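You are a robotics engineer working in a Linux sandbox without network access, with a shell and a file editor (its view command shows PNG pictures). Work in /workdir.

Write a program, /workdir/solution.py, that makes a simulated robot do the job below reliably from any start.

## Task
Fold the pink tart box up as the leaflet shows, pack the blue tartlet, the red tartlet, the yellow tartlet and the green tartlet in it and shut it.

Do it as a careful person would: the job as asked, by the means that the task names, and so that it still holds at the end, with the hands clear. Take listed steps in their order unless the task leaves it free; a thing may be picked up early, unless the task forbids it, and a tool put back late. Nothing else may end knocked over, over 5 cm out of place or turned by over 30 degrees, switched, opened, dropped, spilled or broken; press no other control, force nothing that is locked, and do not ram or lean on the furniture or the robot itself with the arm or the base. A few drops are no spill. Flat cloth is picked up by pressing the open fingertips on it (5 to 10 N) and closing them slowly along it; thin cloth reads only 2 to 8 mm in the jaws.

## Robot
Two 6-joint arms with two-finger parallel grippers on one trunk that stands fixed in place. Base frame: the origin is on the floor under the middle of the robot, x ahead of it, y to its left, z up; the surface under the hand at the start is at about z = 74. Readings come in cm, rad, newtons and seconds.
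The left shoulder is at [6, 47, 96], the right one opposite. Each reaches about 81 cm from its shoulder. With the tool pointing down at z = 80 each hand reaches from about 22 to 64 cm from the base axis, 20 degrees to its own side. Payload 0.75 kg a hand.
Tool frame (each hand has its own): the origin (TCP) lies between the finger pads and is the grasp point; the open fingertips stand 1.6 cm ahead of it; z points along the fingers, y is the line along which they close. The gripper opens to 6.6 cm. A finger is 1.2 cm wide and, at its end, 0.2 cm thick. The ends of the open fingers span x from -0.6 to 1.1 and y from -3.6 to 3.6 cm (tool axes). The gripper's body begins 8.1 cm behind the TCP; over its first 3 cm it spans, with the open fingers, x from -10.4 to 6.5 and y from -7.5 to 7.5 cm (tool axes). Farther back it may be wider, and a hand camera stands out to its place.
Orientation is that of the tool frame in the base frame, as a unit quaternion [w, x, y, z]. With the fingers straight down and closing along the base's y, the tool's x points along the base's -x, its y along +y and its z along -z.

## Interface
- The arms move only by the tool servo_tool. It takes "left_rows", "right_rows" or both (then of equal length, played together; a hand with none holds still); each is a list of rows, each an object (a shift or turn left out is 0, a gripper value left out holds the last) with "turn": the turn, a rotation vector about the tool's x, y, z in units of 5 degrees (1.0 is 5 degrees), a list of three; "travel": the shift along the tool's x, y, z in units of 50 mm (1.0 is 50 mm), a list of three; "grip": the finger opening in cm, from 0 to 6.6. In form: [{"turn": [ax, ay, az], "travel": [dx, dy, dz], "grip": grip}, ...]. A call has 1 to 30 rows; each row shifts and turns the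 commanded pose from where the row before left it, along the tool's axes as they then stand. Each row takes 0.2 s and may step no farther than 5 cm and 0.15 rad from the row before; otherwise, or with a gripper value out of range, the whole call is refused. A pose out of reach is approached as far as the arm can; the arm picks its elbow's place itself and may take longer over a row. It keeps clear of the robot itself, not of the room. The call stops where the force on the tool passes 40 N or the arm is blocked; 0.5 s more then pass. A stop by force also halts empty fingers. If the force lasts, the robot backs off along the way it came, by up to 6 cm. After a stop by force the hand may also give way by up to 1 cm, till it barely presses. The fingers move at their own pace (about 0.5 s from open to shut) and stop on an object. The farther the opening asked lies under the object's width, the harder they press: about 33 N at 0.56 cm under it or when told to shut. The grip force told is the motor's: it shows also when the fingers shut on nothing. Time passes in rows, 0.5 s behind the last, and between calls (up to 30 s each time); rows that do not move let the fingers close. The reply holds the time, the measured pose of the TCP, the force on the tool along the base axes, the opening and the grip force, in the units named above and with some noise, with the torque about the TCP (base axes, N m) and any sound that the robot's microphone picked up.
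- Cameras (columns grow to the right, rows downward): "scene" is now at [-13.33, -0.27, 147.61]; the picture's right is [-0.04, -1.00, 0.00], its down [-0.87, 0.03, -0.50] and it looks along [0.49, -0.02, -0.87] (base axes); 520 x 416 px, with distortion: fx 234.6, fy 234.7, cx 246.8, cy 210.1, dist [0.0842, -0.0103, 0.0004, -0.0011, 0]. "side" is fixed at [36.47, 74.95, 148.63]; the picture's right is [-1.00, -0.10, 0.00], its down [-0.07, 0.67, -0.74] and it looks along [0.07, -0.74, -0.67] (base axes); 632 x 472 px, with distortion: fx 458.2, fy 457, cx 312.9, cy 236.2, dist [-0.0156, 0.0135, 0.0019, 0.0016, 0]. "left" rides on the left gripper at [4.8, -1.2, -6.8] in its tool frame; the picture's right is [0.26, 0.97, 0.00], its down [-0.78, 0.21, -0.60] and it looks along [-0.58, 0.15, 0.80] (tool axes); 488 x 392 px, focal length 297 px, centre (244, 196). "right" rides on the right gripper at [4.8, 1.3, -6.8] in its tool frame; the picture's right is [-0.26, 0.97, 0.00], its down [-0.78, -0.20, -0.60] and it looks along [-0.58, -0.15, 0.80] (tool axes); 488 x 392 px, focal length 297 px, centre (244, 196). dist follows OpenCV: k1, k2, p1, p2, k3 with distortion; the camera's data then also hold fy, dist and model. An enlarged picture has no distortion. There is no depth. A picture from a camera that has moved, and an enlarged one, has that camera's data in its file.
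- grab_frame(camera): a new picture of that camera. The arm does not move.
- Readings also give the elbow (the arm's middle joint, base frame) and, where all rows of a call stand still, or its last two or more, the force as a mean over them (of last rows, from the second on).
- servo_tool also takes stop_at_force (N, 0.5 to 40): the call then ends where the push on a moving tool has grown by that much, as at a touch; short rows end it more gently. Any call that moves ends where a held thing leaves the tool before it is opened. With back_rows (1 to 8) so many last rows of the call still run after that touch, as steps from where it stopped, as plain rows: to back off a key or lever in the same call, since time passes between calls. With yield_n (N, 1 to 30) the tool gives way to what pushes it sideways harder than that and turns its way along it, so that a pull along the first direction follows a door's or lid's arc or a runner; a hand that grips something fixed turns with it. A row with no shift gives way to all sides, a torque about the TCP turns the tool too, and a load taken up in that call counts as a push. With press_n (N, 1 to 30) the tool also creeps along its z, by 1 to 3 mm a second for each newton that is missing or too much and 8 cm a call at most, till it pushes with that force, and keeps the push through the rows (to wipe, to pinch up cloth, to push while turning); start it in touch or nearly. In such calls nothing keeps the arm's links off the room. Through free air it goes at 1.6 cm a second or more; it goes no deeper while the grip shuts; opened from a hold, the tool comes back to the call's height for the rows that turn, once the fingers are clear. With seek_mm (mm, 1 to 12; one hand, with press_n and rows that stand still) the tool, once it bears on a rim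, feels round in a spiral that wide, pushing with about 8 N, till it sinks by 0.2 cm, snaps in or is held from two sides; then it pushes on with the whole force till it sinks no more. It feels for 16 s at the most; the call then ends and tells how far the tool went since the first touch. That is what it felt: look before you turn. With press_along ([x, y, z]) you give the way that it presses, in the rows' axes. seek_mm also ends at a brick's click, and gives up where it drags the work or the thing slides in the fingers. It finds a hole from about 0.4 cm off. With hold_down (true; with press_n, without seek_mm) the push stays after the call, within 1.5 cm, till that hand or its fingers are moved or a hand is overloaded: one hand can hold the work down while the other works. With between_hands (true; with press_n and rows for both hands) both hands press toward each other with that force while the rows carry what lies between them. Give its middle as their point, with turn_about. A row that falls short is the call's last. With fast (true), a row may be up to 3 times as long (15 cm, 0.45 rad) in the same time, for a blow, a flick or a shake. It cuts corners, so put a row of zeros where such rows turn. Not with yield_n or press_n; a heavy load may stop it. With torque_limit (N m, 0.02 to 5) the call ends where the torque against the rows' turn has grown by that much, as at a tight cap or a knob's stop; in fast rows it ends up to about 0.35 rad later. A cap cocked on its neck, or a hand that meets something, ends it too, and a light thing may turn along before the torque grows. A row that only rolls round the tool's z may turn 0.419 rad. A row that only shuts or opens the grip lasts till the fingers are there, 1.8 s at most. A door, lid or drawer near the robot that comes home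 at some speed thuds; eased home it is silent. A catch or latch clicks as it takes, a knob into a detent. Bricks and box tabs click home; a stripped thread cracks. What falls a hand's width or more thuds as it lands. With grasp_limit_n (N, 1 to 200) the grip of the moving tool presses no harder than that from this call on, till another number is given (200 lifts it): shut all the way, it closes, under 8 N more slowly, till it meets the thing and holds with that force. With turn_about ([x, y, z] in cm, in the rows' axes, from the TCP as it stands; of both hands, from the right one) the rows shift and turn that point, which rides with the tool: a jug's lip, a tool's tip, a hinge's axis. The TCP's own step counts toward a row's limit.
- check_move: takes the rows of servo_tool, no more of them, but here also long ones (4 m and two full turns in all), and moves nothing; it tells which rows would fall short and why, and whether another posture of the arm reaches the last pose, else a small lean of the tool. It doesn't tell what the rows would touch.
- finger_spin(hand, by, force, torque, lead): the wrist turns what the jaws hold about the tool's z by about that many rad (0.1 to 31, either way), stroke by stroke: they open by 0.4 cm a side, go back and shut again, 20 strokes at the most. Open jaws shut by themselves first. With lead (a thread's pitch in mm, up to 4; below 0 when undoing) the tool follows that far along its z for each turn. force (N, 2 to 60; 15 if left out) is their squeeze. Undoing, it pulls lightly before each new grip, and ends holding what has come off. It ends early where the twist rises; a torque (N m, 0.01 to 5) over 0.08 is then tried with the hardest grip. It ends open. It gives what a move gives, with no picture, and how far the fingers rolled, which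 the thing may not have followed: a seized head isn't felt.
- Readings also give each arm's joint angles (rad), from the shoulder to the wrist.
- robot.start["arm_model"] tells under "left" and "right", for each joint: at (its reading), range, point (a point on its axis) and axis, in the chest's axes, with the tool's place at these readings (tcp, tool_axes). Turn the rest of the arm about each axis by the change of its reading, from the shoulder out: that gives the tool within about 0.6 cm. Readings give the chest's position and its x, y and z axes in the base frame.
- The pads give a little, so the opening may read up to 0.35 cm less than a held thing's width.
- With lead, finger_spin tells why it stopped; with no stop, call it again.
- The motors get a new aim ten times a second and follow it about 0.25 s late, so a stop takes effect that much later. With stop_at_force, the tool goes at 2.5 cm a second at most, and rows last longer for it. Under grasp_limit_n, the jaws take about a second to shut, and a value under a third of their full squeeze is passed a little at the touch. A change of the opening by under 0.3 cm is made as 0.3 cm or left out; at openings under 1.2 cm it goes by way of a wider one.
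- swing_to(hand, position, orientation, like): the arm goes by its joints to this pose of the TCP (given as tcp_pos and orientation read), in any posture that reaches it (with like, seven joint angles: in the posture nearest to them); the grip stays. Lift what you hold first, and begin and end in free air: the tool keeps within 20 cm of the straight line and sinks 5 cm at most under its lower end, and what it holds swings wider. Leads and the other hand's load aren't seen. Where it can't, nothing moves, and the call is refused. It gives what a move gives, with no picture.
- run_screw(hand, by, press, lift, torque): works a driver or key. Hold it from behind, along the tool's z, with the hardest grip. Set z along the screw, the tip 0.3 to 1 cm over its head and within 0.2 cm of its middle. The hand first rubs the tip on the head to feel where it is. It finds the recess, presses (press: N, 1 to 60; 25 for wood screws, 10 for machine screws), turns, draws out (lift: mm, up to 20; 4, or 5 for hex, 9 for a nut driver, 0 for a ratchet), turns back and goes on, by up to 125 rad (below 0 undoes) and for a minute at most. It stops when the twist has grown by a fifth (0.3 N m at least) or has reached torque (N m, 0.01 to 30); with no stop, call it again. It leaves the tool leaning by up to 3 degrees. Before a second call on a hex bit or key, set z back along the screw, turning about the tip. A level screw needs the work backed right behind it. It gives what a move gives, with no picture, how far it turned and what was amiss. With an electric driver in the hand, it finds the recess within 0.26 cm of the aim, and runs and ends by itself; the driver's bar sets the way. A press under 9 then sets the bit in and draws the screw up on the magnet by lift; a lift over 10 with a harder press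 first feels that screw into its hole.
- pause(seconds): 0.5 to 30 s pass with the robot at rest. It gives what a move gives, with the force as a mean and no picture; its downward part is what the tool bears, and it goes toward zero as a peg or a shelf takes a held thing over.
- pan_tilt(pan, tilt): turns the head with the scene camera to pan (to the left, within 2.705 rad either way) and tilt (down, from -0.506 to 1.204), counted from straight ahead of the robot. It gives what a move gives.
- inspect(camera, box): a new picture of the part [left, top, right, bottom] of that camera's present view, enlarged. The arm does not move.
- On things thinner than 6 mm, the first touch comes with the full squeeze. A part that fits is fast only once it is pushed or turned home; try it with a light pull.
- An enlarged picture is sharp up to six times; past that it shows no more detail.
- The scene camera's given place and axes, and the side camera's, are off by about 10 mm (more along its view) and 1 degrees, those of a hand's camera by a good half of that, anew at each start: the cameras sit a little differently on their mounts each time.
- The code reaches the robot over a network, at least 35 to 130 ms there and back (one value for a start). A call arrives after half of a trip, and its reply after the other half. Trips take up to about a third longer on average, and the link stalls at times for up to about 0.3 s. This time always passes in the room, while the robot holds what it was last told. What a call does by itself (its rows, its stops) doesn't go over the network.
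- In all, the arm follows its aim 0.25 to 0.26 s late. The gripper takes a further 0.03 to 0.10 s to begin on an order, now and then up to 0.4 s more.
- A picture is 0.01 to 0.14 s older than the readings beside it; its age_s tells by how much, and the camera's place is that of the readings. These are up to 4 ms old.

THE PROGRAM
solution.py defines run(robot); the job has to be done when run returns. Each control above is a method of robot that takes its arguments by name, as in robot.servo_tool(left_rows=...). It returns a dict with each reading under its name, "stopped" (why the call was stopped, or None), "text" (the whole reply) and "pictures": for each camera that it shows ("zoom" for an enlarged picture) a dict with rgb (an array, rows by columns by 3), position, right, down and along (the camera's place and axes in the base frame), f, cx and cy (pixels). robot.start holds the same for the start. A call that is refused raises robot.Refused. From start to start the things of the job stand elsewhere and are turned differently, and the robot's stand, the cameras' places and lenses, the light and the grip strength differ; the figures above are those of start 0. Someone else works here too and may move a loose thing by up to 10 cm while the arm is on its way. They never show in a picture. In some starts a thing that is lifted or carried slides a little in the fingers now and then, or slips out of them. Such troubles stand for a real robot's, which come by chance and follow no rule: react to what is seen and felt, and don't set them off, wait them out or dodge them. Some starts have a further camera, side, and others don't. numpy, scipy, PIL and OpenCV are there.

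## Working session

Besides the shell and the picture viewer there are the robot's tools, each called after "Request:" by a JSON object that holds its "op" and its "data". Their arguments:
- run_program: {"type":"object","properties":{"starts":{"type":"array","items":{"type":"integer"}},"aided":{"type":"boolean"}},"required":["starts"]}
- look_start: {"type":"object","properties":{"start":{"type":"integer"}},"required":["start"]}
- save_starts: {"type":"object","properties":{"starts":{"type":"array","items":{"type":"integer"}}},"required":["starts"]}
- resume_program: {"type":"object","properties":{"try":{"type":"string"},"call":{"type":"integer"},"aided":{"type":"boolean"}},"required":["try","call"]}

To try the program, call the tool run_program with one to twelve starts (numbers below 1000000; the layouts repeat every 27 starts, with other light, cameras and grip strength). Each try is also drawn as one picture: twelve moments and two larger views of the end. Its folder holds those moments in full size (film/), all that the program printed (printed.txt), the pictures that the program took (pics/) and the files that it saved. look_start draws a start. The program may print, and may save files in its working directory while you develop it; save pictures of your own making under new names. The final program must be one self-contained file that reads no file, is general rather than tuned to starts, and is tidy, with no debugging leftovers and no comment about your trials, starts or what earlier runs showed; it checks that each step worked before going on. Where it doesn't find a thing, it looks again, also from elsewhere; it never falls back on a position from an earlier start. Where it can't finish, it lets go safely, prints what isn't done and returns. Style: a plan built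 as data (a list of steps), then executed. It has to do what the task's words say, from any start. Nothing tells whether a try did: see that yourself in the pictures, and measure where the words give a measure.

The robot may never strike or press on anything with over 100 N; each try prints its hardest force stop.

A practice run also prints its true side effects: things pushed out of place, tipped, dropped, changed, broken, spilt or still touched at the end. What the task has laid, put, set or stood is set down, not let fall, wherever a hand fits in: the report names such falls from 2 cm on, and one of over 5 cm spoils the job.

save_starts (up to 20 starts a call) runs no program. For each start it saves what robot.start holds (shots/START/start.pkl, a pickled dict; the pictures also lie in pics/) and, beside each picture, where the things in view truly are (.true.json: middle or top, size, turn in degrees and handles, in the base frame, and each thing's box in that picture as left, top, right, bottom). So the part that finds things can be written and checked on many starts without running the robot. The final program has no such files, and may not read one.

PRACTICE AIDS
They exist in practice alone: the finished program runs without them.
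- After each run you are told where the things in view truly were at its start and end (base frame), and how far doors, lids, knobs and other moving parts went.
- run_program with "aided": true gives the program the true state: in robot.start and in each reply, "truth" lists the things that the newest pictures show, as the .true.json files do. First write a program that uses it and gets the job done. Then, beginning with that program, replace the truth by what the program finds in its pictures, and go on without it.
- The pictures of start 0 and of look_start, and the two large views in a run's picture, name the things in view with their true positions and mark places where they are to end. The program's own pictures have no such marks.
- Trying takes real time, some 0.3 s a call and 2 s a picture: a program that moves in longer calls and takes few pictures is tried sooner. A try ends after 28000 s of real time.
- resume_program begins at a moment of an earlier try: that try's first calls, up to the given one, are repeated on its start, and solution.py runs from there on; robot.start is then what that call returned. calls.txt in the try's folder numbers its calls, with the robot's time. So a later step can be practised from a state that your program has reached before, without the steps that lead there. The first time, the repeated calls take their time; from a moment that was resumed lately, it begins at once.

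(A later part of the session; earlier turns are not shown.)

```bash
cd /workdir && ls fin keep && wc -l fin/*.py && diff -r keep/fin062 fin
```

```text
fin:
bench.py
box.py
calib.py
fold.py
head.py
kin.py
lid.py
pack.py
plan.py
rig.py
see.py
tart.py
track.py

keep:
dev048
fin052
fin055
fin058
fin061
fin062
fin065
fin066
solution052_traced.py
solution062.py
  317 fin/bench.py
  109 fin/box.py
   58 fin/calib.py
  241 fin/fold.py
    1 fin/head.py
  123 fin/kin.py
  156 fin/lid.py
  316 fin/pack.py
  144 fin/plan.py
  234 fin/rig.py
   41 fin/see.py
  111 fin/tart.py
  106 fin/track.py
 1957 total
diff -r keep/fin062/bench.py fin/bench.py
7c7
< Hold = namedtuple("Hold", "role stances point")
---
> Hold = namedtuple("Hold", "role stances point panel", defaults=["base"])
56c56,61
<         self.holding, self.overbent, self.locked = None, {}, False
---
>         self.holding, self.overbent = None, {}
> 
>     @property
>     def locked(self):
>         """Whether the inner wall's tabs have been heard to click into their slots."""
>         return "click" in self.rig.heard
79a85
>         self.box.flat = self.holding.panel if self.holding else "base"
224c230
<             box = Box(x, (spot.y - spot.skew * (WORK_X - x)) * self.sense, yaw, self.box.angle)
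---
>             box = self.box.moved([x, (spot.y - spot.skew * (WORK_X - x)) * self.sense, yaw])
237c243
<         return [Box(*(self.box.place + np.r_[miss[:2], wrap(miss[2])] * t), self.box.angle) for t in np.linspace(0, 1, n + 1)]
---
>         return [self.box.moved(self.box.place + np.r_[miss[:2], wrap(miss[2])] * t) for t in np.linspace(0, 1, n + 1)]
284c290
<         self.box = Box(*(self.box.place + way), self.box.angle)
---
>         self.box = self.box.moved(self.box.place + way)
diff -r keep/fin062/box.py fin/box.py
72c72,73
<     """The box's place and its hinges' angles in degrees. Its y runs to the lid and its x away from the robot."""
---
>     """The box's place, its hinges' angles in degrees, and the panel that lies flat on the table.
>     Its y runs to the lid and its x away from the robot."""
74,75c75,76
<     def __init__(self, x, y, yaw, angle=None):
<         self.place = np.array([x, y, yaw], float)
---
>     def __init__(self, x, y, yaw, angle=None, flat="base"):
>         self.place, self.flat = np.array([x, y, yaw], float), flat
80c81,84
<         return Box(*self.place, {**self.angle, **angles})
---
>         return Box(*self.place, {**self.angle, **angles}, self.flat)
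> 
>     def moved(self, place):
>         return Box(*place, self.angle, self.flat)
83c87
<         frames = {"base": self.frame}
---
>         frames = {"base": np.eye(4)}
88c92,93
<         return frames
---
>         laid = self.frame @ inv(frames[self.flat])
>         return {name: laid @ T for name, T in frames.items()}
diff -r keep/fin062/fold.py fin/fold.py
84c84
<     if now < 25:
---
>     if now < 18:
208c208
<         if "click" in bench.rig.heard:
---
>         if bench.locked:
220c220
<     hand, pincher, bench.rig.heard = bench.back, bench.front, ""
---
>     hand, pincher = bench.back, bench.front
236,238d235
<     bench.locked = "click" in bench.rig.heard
<     if bench.locked:
<         bench.expect({"wall top": 86, "inner wall": 94})
diff -r keep/fin062/lid.py fin/lid.py
5a6,45
> def raise_back(bench):
>     """Takes the flap by its faces and stands the back wall and the lid up by it. Then lays them back,
>     since the table has to back the lid while its wings and its flap are turned in."""
>     hand, panel, now = bench.back, PANELS["flap"], bench.box.angle
>     keys = [(0, 0, 30), (20, 12, 25), (55, 24, 15), (92, 29, 10)]
> 
>     def scoop(how, short, lean, grip):
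>         return bench.goal(stance(how[0], lean, how[2]), panel.root + Y * (panel.width - short) + UP * 0.35, grip, Y)
> 
>     def carry(how, wall, lid, lean, grip=0.0, reach=2.4):
>         return bench.goal(stance(how[0], lean, how[2]), cover(wall, lid, flap=90 - lean - wall - lid, reach=reach), grip)
> 
>     def path(how):
>         rocking = [prying(bench, how, panel.root, Y, panel.width, a) for a in (0, 16, 31)]
>         return rocking + [scoop(how, -0.6, 30, 4)] + [carry(how, *key) for key in keys]
>     how = bench.choose(hand, path, [(x, 0, roll) for x in (0, -10, 10, -20) for roll in (0, 180)])
>     scoop, carry, begin = partial(scoop, how), partial(carry, how), (0, 3, 30)
>     if now["back wall"] + now["lid"] + now["flap"] < 45:
>         pry(bench, "flap", hand, how, panel.root)
>         bench.run(hand, through(scoop, (-0.6, 0, 6.3), (-0.6, 30, 4)))
>         bench.run(hand, [scoop(1.0, 30, 4), carry(*begin, 1.6)], 0.4)
>     else:
>         begin = now["back wall"], now["lid"], np.clip(90 - now["back wall"] - now["lid"] - now["flap"], 10, 30)
>         bench.hover(hand, carry(*begin, OPEN, 8), 0.0, 28.0, settle=False)
>         bench.run(hand, [carry(*begin, OPEN)])
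>     bench.run(hand, [carry(*begin)], rows=5)
>     bench.run(hand, through(carry, begin, *[key for key in keys if key[0] > begin[0]], n=10))
>     bench.expect({"back wall": 90, "lid": 30, "flap": -32})
>     bench.look(("back wall", "lid"))
>     risen = bench.box.angle["back wall"]
>     bench.run(hand, through(carry, *keys[::-1], n=10))
>     bench.rig.wait(16)
>     bench.run(hand, [carry(*keys[0], 3.0), carry(*keys[0], 5.0, 8)], rows=4)
>     bench.park(hand)
>     bench.expect({"back wall": 2, "lid": 4, "flap": 30})
>     bench.look(("back wall", "lid"), ("flap",))
>     if risen < 80 or bench.box.angle["back wall"] + bench.box.angle["lid"] > 18:
>         raise Failed("the lid did not follow the hand")
> 
> 
diff -r keep/fin062/plan.py fin/plan.py
66a67,68
>     if bench.locked:
>         bench.expect({"front wall": 90, "wall top": 86, "inner wall": 94})
83,84c85,86
< IN_TRAY = Hold("back", [(0, 22, 90)], (0, 2))
< ON_LID = Hold("front", [(-30, -20, 45), (-30, -25, 45), (-35, -20, 45), (-20, -25, 45), (-25, -32, 45)], (-2.5, 15.5))
---
> IN_TRAY = {"front": Hold("back", [(0, 22, 90)], (0, 2)), "back": Hold("front", [(0, -20, -90)], (0, -0.5))}
> ON_LID = Hold("front", [(-30, -20, 45), (-30, -25, 45), (-35, -20, 45), (-20, -25, 45), (-25, -32, 45)], (-2.5, 15.5), "lid")
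99,100c101,103
<          partial(stands, ranges={"front wall": (35, 95), "inner wall": (-20, 120)}), IN_TRAY, NEAR),
<     Step("roll the inner wall over and lock its tabs", lock_front, is_locked, IN_TRAY, NEAR),
---
>          partial(stands, ranges={"front wall": (35, 95), "inner wall": (-20, 120)}), IN_TRAY["front"], NEAR),
>     Step("roll the inner wall over and lock its tabs", lock_front, is_locked, IN_TRAY["front"], NEAR),
>     Step("fold up the back wall and the lid", raise_back, None, IN_TRAY["back"], NEAR_WING),
109c112
<     Step("raise the back wall and shut the lid", shut_lid, is_shut),
---
>     Step("shut the lid", shut_lid, is_shut),
diff -r keep/fin062/rig.py fin/rig.py
107c107
<     def take(self, reply):
---
>     def listen(self, reply):
108a109,111
>         return reply
> 
>     def take(self, reply):
111c114
<         return reply
---
>         return self.listen(reply)
137c140
<         picture = dict(self.robot.inspect(camera="scene", box=part)["pictures"]["zoom"])
---
>         picture = dict(self.listen(self.robot.inspect(camera="scene", box=part))["pictures"]["zoom"])
diff -r keep/fin062/track.py fin/track.py
63c63
<         return Box(*(box.place + x[:3]), {**box.angle, **{name: box.angle[name] + a for name, a in zip(doubts, x[3:])}})
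---
>         return box.moved(box.place + x[:3]).bent({name: box.angle[name] + a for name, a in zip(doubts, x[3:])})
89c89
<             for start in starts if start is box or start.lowest() > TABLE - 0.7]
---
>             for start in starts if start is box or start.lowest() > min(box.lowest(), TABLE) - 0.7]
99c99
<         turned, shape = Box(*box.place[:2], yaw, box.angle), np.zeros((161, 161), "f4")
---
>         turned, shape = box.moved([*box.place[:2], yaw]), np.zeros((161, 161), "f4")
106c106
<     return Box(*max(options)[1:], box.angle)
---
>     return box.moved(max(options)[1:])
```

```bash
cd /workdir && cat fin/plan.py fin/box.py fin/lid.py
```

```text
def find_box(bench):
    """Finds the flat blank, turning the head where it is not in view, and corrects the head camera's place by its known shape."""
    bench.park(*SIDE)
    for pan, tilt in ((0, 1.0), (0.25, 1.1), (-0.25, 1.1), (0, 1.1)):
        box = search_box(bench.rig.scene_picture(TABLE_VIEW), bench.box, np.radians(np.arange(0, 360, 4)))
        bench.calibration.add_place(box)
        if bench.calibration.add_view(bench.rig.scene_picture(apply(box.frame, BOX_VIEW)), box, (24, 12, 6, 3)):
            bench.box = bench.calibration.adjust()
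            bench.look()
            return
        bench.rig.turn_head(pan, tilt)
    raise Failed("the blank is not to be seen")


def calibrate(bench):
    """Shows the flat blank to both hands' cameras from several sides, and works out the arms' and cameras' errors."""
    bench.park(*SIDE)
    rig, calibration, picture = bench.rig, bench.calibration, bench.look()
    begun, middle, seen = len(calibration.views), apply(bench.B, [0, 7, 0]), dict.fromkeys(SIDE, 0)
    calibration.add_place(bench.box)
    calibration.add_view(picture, bench.box, (6, 3))
    bench.leaflet = find_leaflet(rig.scene_picture(TABLE_VIEW))

    def view(hand, swerve, lean, roll, distance, back):
        s, arm = SIDE[hand], bench.arm[hand]
        R = outreach(arm, middle, lean, roll * s, swerve * s)
        x, y, z = middle - unit(R @ [-0.4, 0, 0.9]) * distance - back * unit((middle - arm.kin.shoulder) * [1, 1, 0])
        return Goal(frame(R, [np.clip(x, 22, 48), middle[1] + s * max(s * (y - middle[1]), 13), max(z, TABLE + 11)]), OPEN)
    for pose in ((0, 0, 0, 20), (-11, 29, 52, 17), (11, 17, -40, 17), (0, 9, 86, 15), (0, 9, -74, 15)):
        options = {hand: [view(hand, *pose, back) for back in range(0, 20, 2)] for hand in SIDE}
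        options = {hand: [goal for goal in goals if bench.leeway(hand, [goal]).min() > 0.5] for hand, goals in options.items()}
        stage = {hand: goals[0] for hand, goals in options.items() if goals}
        if stage:
            rig.run([stage], 3.0, joints=True)
            for hand in stage:
                seen[hand] += calibration.add_view(rig.hand_picture(hand), bench.box, (40, 25, 12, 6, 3))
            bench.box = calibration.adjust()
    bench.park(*SIDE)
    before = bench.box.place
    bench.look()
    if min(seen.values()) < 3 or np.abs((bench.box.place - before) * (1, 1, 20)).max() > 0.4:
        del calibration.views[begun:]
        raise Failed("the cameras do not agree on where the blank lies")
    bench.leaflet = find_leaflet(rig.scene_picture(TABLE_VIEW))


def stands(bench, ranges):
    """Whether hinges are seen to stand within their ranges of degrees, if need be with the free hands out of the view."""
    for hands in ([], [hand for hand in SIDE if not bench.holds(hand)]):
        bench.park(*hands)
        bench.look(tuple(ranges))
        if all(low <= bench.box.angle[name] <= high for name, (low, high) in ranges.items()):
            return True
    return False


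def lies_at(bench, spot):
    bench.look()
    return np.all(np.less(bench.astray(spot), (2, 4)))


def is_clear(bench):
    return not in_the_way(bench)


def is_locked(bench):
    if bench.locked:
        bench.expect({"front wall": 90, "wall top": 86, "inner wall": 94})
    bench.look(*[] if bench.locked else [("front wall", "inner wall"), ("wall top",)])
    return bench.locked


def is_shut(bench):
    return stands(bench, {"back wall": (82, 98), "lid": (88, 100)}) and stands(bench, {"flap": (45, 135)})


FAR = Spot(-4.0, 0.8, 16.5, (-14, 14), 33.0)
NEAR = Spot(-4.0, 0, 11.5, (-14, 14), 38.4)
FAR_WING = Spot(-2.0, 0, 15.5, (17, 28), 33.0)
NEAR_WING = Spot(-2.0, 0, 11.5, (-14, 14), 38.4)
SPOTS = {"far": FAR, "near": NEAR}
WING_SPOTS = {"far": FAR_WING, "near": NEAR_WING}

ON_BASE = {"front": Hold("back", [(0, 36, -90)], (0, 5.5)), "back": Hold("front", [(0, -20, -90)], (0, -1.5))}
IN_TRAY = {"front": Hold("back", [(0, 22, 90)], (0, 2)), "back": Hold("front", [(0, -20, -90)], (0, -0.5))}
ON_LID = Hold("front", [(-30, -20, 45), (-30, -25, 45), (-35, -20, 45), (-20, -25, 45), (-25, -32, 45)], (-2.5, 15.5), "lid")

Step = namedtuple("Step", "name action check hold spot", defaults=(None, None, None))
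PLAN = [
    Step("find the blank", find_box),
    Step("calibrate the arms", calibrate),
    Step("set tartlets out of the way", clear_table, is_clear),
    Step("lay the blank square", partial(Bench.drag, spot=FAR), partial(lies_at, spot=FAR)),
    Step("calibrate the arms at the work place", calibrate),
    *[Step(f"fold up the {way} side",
           partial(crease, name=f"{way} side", role="front", stances=leaning(-1), places=(-3.5, -5, -2), rest=90.5, force=4.0),
           partial(stands, ranges={f"{way} side": (82, 104)}), ON_BASE["front"], SPOTS[way]) for way in WAYS],
    *[Step(f"turn in the {way} {end} ear", partial(tuck, way=way, end=end, rest=89),
           partial(stands, ranges={f"{way} {end} ear": (80, 105)}), ON_BASE[end], SPOTS[way]) for end in ENDS for way in WAYS],
    Step("fold up the front wall", raise_front,
         partial(stands, ranges={"front wall": (35, 95), "inner wall": (-20, 120)}), IN_TRAY["front"], NEAR),
    Step("roll the inner wall over and lock its tabs", lock_front, is_locked, IN_TRAY["front"], NEAR),
    Step("fold up the back wall and the lid", raise_back, None, IN_TRAY["back"], NEAR_WING),
    *[Step(f"crease the {way} wing",
           partial(crease, name=f"{way} wing", role="back", stances=leaning(1), places=(23.5, 25, 22), rest=95.5, force=3.0),
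           partial(stands, ranges={f"{way} wing": (88, 112)}), ON_LID, WING_SPOTS[way]) for way in WAYS],
    Step("crease the flap",
         partial(crease, name="flap", role="back", stances=[(x, 0, roll) for roll in (0, 180) for x in (0, 10, 20)],
                 places=(3, 0), rest=55.5, force=2.0),
         partial(stands, ranges={"flap": (42, 75)}), ON_LID, NEAR_WING),
    *[Step(f"pack the {colour} tartlet", partial(pack, colour=colour), partial(is_packed, colour=colour)) for colour in GLAZE],
    Step("shut the lid", shut_lid, is_shut),
]
ATTEMPTS = 4


def carry_out(bench, step):
    """Tries a step till its check is passed. Gives None then, and else what went wrong last."""
    trouble = None
    for _ in range(ATTEMPTS):
        try:
            if trouble and step.check and step.check(bench):
                return None
            if step.hold:
                bench.hold(step.hold, step.spot, 2.5 if trouble else 5.0)
            step.action(bench)
            if step.check is None or step.check(bench):
                return None
            trouble = "it did not come out as it should"
        except (Failed, ValueError, IndexError, cv2.error, bench.rig.robot.Refused) as failure:
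            trouble = str(failure)
            bench.let_go()
    return trouble


def run(robot):
    bench = Bench(robot)
    for i, step in enumerate(PLAN):
        trouble = carry_out(bench, step)
        if trouble:
            bench.let_go()
            print(f"Could not {step.name}: {trouble}. Not done: " + "; ".join(later.name for later in PLAN[i:]) + ".")
            return
    print("The box is folded, packed and shut.")
CARD = 0.28
MID = CARD / 2
WING = [(7.7, 14.5), (8.7, 14.65), (9.9, 15.5), (11.3, 17.3), (12.55, 19.7), (12.55, 26.55), (7.7, 28.45)]
EAR = [(8.35, 7.82), (13.7, 7.82), (13.7, 11.7), (12.7, 13.7), (8.35, 13.7)]
HALF = ([(0, -19.87), (2.8, -19.87), (2.9, -20.19), (6.0, -20.19), (6.15, -19.87), (7.7, -19.87), (7.7, -13.86), (8.16, -13.86),
         (8.35, -13.7), (12.7, -13.7), (13.7, -11.7), (13.7, -7.82), (13.87, -7.82), (13.87, 7.82), (13.7, 7.82), (13.7, 11.7),
         (12.7, 13.7), (8.35, 13.7), (8.16, 13.86), (7.7, 13.86)] + WING + [(7.7, 29.16), (7.2, 29.16), (6.1, 33.95), (0, 33.95)])
OUTLINE = np.array(HALF + [(-x, y) for x, y in HALF[-2:0:-1]])
WAYS = {"far": 1, "near": -1}
ENDS = {"front": -1, "back": 1}


def along_outline(polygon, step=0.5):
    """Points along an anticlockwise polygon, and the outward normals there."""
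    points, normals = [], []
    for a, b in zip(polygon, np.roll(polygon, -1, 0)):
        length = np.linalg.norm(b - a)
        if length >= 0.8:
            n = int(length / step)
            points += list(a + ((np.arange(n) + 0.5) / n)[:, None] * (b - a))
            normals += [np.array([b[1] - a[1], a[0] - b[0]]) / length] * n
    return tuple(np.c_[v, np.zeros(len(v))] for v in (points, normals))


def band(half, y0, y1):
    return [(-half, y0), (half, y0), (half, y1), (-half, y1)]


class Panel:
    """A piece of the flat blank, hinged to its parent on a line through root, from which it extends along out."""

    def __init__(self, parent, root, out, corners):
        corners = np.array(corners, float)
        if cv2.contourArea(corners.astype("f4"), True) < 0:
            corners = corners[::-1]
        self.parent, self.root, self.out = parent, np.array([*root, MID]), out
        self.corners = np.c_[corners, np.full(len(corners), MID)]
        self.width = ((self.corners - self.root) @ out).max()
        self.rim, self.rim_out = along_outline(corners, 0.6)
        normals = np.cross(np.roll(self.corners, -1, 0) - self.corners, UP)
        self.normals = np.r_[[UP, -UP], normals].astype("f4")
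        self.levels = np.r_[CARD, 0, (normals * self.corners).sum(1)].astype("f4")


PANELS = {"base": Panel(None, (0, 0), Y, band(8.16, -8.16, 8.16)),
          "front wall": Panel("base", (0, -8.16), -Y, band(8.16, -13.86, -8.16)),
          "wall top": Panel("front wall", (0, -13.86), -Y, band(7.7, -14.53, -13.86)),
          "inner wall": Panel("wall top", (0, -14.53), -Y, band(7.7, -19.87, -14.53)),
          "back wall": Panel("base", (0, 8.16), Y, band(8.16, 8.16, 13.86)),
          "lid": Panel("back wall", (0, 13.86), Y, band(7.7, 13.86, 29.16)),
          "flap": Panel("lid", (0, 29.16), Y, [(-7.2, 29.16), (7.2, 29.16), (6.1, 33.95), (-6.1, 33.95)]),
          **{f"{way} side": Panel("base", (s * 8.16, 0), s * X, np.array(band(2.855, -7.82, 7.82)) + (s * 11.015, 0))
             for way, s in WAYS.items()},
          **{f"{way} {end} ear": Panel(f"{way} side", (0, e * 7.82), e * Y, np.array(EAR) * (s, e))
             for way, s in WAYS.items() for end, e in ENDS.items()},
          **{f"{way} wing": Panel("lid", (s * 7.7, 0), s * X, np.array(WING) * (s, 1)) for way, s in WAYS.items()}}
HINGES = list(PANELS)[1:]


def printed_faces(name):
    """Which faces of a panel are pink: the two large ones and the folds, but not the cut edges."""
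    panel = PANELS[name]
    middles = (panel.corners + np.roll(panel.corners, -1, 0)) / 2
    hinged = [other for other in map(PANELS.get, HINGES) if other is panel or other.parent == name]
    return np.r_[True, True, np.any([np.abs((middles - other.root) @ other.out) < 0.01 for other in hinged], 0)]


PRINTED = {name: printed_faces(name) for name in PANELS}


class Box:
    """The box's place, its hinges' angles in degrees, and the panel that lies flat on the table.
    Its y runs to the lid and its x away from the robot."""

    def __init__(self, x, y, yaw, angle=None, flat="base"):
        self.place, self.flat = np.array([x, y, yaw], float), flat
        self.angle = dict(angle or dict.fromkeys(HINGES, 0.0))
        self.frame = frame(rz(yaw) @ np.diag([np.sign(np.cos(yaw)), 1, 1]), [x, y, TABLE])

    def bent(self, angles):
        return Box(*self.place, {**self.angle, **angles}, self.flat)

    def moved(self, place):
        return Box(*place, self.angle, self.flat)

    def frames(self):
        frames = {"base": np.eye(4)}
        for name in HINGES:
            panel = PANELS[name]
            R = rot(np.array([panel.out[1], -panel.out[0], 0]) * np.radians(self.angle[name]))
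            frames[name] = frames[panel.parent] @ frame(R, panel.root - R @ panel.root)
        laid = self.frame @ inv(frames[self.flat])
        return {name: laid @ T for name, T in frames.items()}

    def lowest(self):
        return min(apply(T, PANELS[name].corners)[:, 2].min() for name, T in self.frames().items())

    def cast(self, eye, rays):
        """For each ray the number of the panel that it meets first (-1 for none), and whether on a printed face."""
        depth, hit, face = np.full(len(rays), np.inf), np.full(len(rays), -1), np.zeros(len(rays), bool)
        for i, (name, T) in enumerate(self.frames().items()):
            panel = PANELS[name]
            slope = (panel.normals @ T[:3, :3].T @ rays.T).astype("f4") + 1e-9
            t = (panel.levels - panel.normals @ apply(inv(T), eye)).astype("f4")[:, None] / slope
            enter = np.where(slope < 0, t, -np.inf)
            first = enter.max(0)
            nearer = (first < np.where(slope > 0, t, np.inf).min(0)) & (first < depth)
            depth[nearer], hit[nearer], face[nearer] = first[nearer], i, PRINTED[name][enter[:, nearer].argmax(0)]
        return hit, face
def cover(wall, lid, along=15.3, flap=0.0, reach=0.0):
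    """A point of the lid or its flap, with the back wall, the lid and the flap each raised by their angle."""
    return np.array([0, 8.16, MID]) + arc(Y, wall) * 5.7 + arc(Y, wall + lid) * along + arc(Y, wall + lid + flap) * reach


def raise_back(bench):
    """Takes the flap by its faces and stands the back wall and the lid up by it. Then lays them back,
    since the table has to back the lid while its wings and its flap are turned in."""
    hand, panel, now = bench.back, PANELS["flap"], bench.box.angle
    keys = [(0, 0, 30), (20, 12, 25), (55, 24, 15), (92, 29, 10)]

    def scoop(how, short, lean, grip):
        return bench.goal(stance(how[0], lean, how[2]), panel.root + Y * (panel.width - short) + UP * 0.35, grip, Y)

    def carry(how, wall, lid, lean, grip=0.0, reach=2.4):
        return bench.goal(stance(how[0], lean, how[2]), cover(wall, lid, flap=90 - lean - wall - lid, reach=reach), grip)

    def path(how):
        rocking = [prying(bench, how, panel.root, Y, panel.width, a) for a in (0, 16, 31)]
        return rocking + [scoop(how, -0.6, 30, 4)] + [carry(how, *key) for key in keys]
    how = bench.choose(hand, path, [(x, 0, roll) for x in (0, -10, 10, -20) for roll in (0, 180)])
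    scoop, carry, begin = partial(scoop, how), partial(carry, how), (0, 3, 30)
    if now["back wall"] + now["lid"] + now["flap"] < 45:
        pry(bench, "flap", hand, how, panel.root)
        bench.run(hand, through(scoop, (-0.6, 0, 6.3), (-0.6, 30, 4)))
        bench.run(hand, [scoop(1.0, 30, 4), carry(*begin, 1.6)], 0.4)
    else:
        begin = now["back wall"], now["lid"], np.clip(90 - now["back wall"] - now["lid"] - now["flap"], 10, 30)
        bench.hover(hand, carry(*begin, OPEN, 8), 0.0, 28.0, settle=False)
        bench.run(hand, [carry(*begin, OPEN)])
    bench.run(hand, [carry(*begin)], rows=5)
    bench.run(hand, through(carry, begin, *[key for key in keys if key[0] > begin[0]], n=10))
    bench.expect({"back wall": 90, "lid": 30, "flap": -32})
    bench.look(("back wall", "lid"))
    risen = bench.box.angle["back wall"]
    bench.run(hand, through(carry, *keys[::-1], n=10))
    bench.rig.wait(16)
    bench.run(hand, [carry(*keys[0], 3.0), carry(*keys[0], 5.0, 8)], rows=4)
    bench.park(hand)
    bench.expect({"back wall": 2, "lid": 4, "flap": 30})
    bench.look(("back wall", "lid"), ("flap",))
    if risen < 80 or bench.box.angle["back wall"] + bench.box.angle["lid"] > 18:
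        raise Failed("the lid did not follow the hand")


def behind_lid(bench, wall, lid, along, lean, force, roll):
    """The shut fingers against the outer face of the lid."""
    normal = arc(Y, wall + lid + 90)
    return bench.goal(stance(0, lean, roll), cover(wall, lid, along) - normal * MID, push=normal * force, corner=normal)


def astride(bench, lid, force, backing=0.0, gap=0.0):
    """One fingertip on the lid and the other behind the back wall's top."""
    normal = arc(Y, 180 + lid)
    upper = cover(90, lid, 5.3) - normal * MID
    way = np.array([0, 8.16 + MID + gap, 4.8]) - upper
    R = stance(0, np.degrees(np.arctan2(-way[2], way[1])), 0)
    return bench.goal(R, upper, np.linalg.norm(way), -Y, normal * force - Y * backing, np.zeros(3))


def steady(bench):
    """Lays the open fingers across the front wall's top and bears down on it."""
    R = stance(0, -56, 90)

    def at():
        return bench.goal(R, np.array([0, -7.45, 6.0]) + unit(R @ [-0.324, 0, 1]), 5.0)
    bench.hover(bench.front, at(), 3.0, settle=False)
    bench.look()
    bench.run(bench.front, [raised(at(), 1.0)])
    bench.rig.settle(bench.front)
    bench.plant(bench.front, at(), 13)
    bench.look()


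def lift_lid(bench):
    """Lifts the lid by a wing till the creases have set enough for a finger to get under it."""
    hand = bench.back

    def at(how, wall, lid, grip=0.0, height=3.0):
        point = cover(wall, lid, 8.5) + arc(Y, wall + lid + 90) * height + X * 7.5 * how[0]
        return bench.goal(stance(0, 10 - (wall + lid) * 0.6, how[1]), point, grip, corner=np.zeros(3))
    how = bench.choose(hand, lambda how: [at(how, 0, 0, 3), at(how, 46, 28)], [(s, roll) for s in (-1, 1) for roll in (90, -90)])
    at, now = partial(at, how), (bench.box.angle["back wall"], bench.box.angle["lid"])
    bench.hover(hand, at(*now, 3), 0.0, 16.0)
    bench.run(hand, [at(*now)], rows=7, grasp_limit_n=8)
    bench.run(hand, through(at, now, (46, 28), n=24))
    bench.rig.wait(8)
    bench.expect({"back wall": 22, "lid": 10})
    bench.run(hand, through(at, (46, 28), (17, 7), n=12) + [at(17, 7, 3)] * 3)
    bench.run(hand, [at(17, 7, 3, 9)], grasp_limit_n=200)
    bench.rise(hand, height=21.0)


def stand_lid(bench):
    """Gets a finger behind the lid, stands the back wall up, and lays the lid over till the wings are in."""
    hand, at, over = bench.back, partial(behind_lid, bench), partial(astride, bench)
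    wall, lid = bench.box.angle["back wall"], max(bench.box.angle["lid"], 28)
    if wall < 40:
        rising = [(7, 3, 12.6, 56, 0, -90), (25, 12, 12.6, 56, 0.3, -90), (84, 26, 12.6, 50, 0.8, -90)]
        turning = [rising[-1], (90, 27, 9, 48, 1.0, -45), (91, 28, 6, 46, 1.5, 0)]
    else:
        rising = [(wall - 25, lid - 10, 6, 46, 0, 0), (91, lid, 6, 46, 1.5, 0)]
        turning = rising[-1:] * 2
    away = Goal(shifted(at(*rising[0]).at, bench.B[:3, 1] * 8), 0)
    bench.choose(hand, lambda _: [away, over(54, 2)] + [at(*key) for key in rising + turning], [None])
    bench.hover(hand, away, 0.0, 21.0, settle=False)
    bench.run(hand, [at(*rising[0])])
    bench.expect({"back wall": 90, "lid": 55})
    bench.run(hand, through(at, *rising, n=16), 1.0)
    bench.rig.wait(6)
    bench.run(hand, through(at, *turning, n=14), 1.0)
    bench.run(hand, [over(lid, 1.8, 0, 1.8)], rows=6)
    bench.run(hand, through(over, (lid, 1.8, 0, 1.8), (54, 2.2, 0, 0.1), n=12))
    bench.rig.wait(4)


def lay_lid(bench):
    """Bends the flap in with one hand while the other backs the box and lays the lid down."""
    hand, guide, over = bench.back, bench.front, partial(astride, bench)
    rest, sag = bench.box.angle["flap"], np.clip(bench.box.angle["lid"] - 55.5, 0, 8)

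    def flap(lid, angle, gap=0.0, force=0.0):
        normal = arc(Y, 180 + lid + angle)
        point = cover(90, lid, 15.3, angle, 3.2) - normal * (MID + gap)
        return bench.goal(stance(0, -56, 90), point, 5.0, corner=Y, push=normal * force)

    def both(lid, angle, force, raise_by):
        return {hand: over(lid - 2 - raise_by, 2 + max(lid - 60, 0) / 8, force), guide: flap(lid, angle, 0, force)}
    T, outward = bench.arm[guide].goal(), -bench.B[:3, 1]
    bench.run(hand, [over(54 - sag, 2.2, 0, 0.1)], rows=2)
    round_flap = [Goal(shifted(T, UP * up + outward * out)) for up, out in ((1.5, 0), (2.5, 6), (7.5, 7))]
    bench.run(guide, [Goal(), *round_flap, flap(57, rest - 25, 3.0), flap(57, rest, 1.2)], 1.5, rows=2)
    bench.rig.run(through(both, (57, rest, 0, sag), (60, 108, 2.5, sag), n=14), 1.0)
    bench.rig.run(through(both, (60, 108, 2.5, sag), (75, 108, 2.5, 0), n=12), 1.0)
    bench.rig.run([{hand: over(79, 5), guide: flap(75, 100, 0.3)},
                   {guide: Goal(shifted(flap(75, 100).at, UP * 1.5 + outward * 5))}], 1.0, rows=4)
    bench.expect({"lid": 91, "flap": 88})
    bench.run(hand, through(over, (79, 5, 0, 0), (91, 9, 0, 0.3), n=10))
    bench.rig.wait(10)
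    bench.run(hand, [over(90, 0, 0, 0.7)], rows=4)
    bench.park(*SIDE)
    bench.rig.wait(6)


def shut_lid(bench):
    bench.park(*SIDE)
    bench.look()
    steady(bench)
    if bench.box.angle["back wall"] + bench.box.angle["lid"] < 20:
        lift_lid(bench)
        bench.look(("back wall", "lid"))
        if bench.box.angle["back wall"] + bench.box.angle["lid"] < 14:
            raise Failed("the lid slipped from the fingers")
    stand_lid(bench)
    bench.look(("lid",), ("flap",))
    lay_lid(bench)
```

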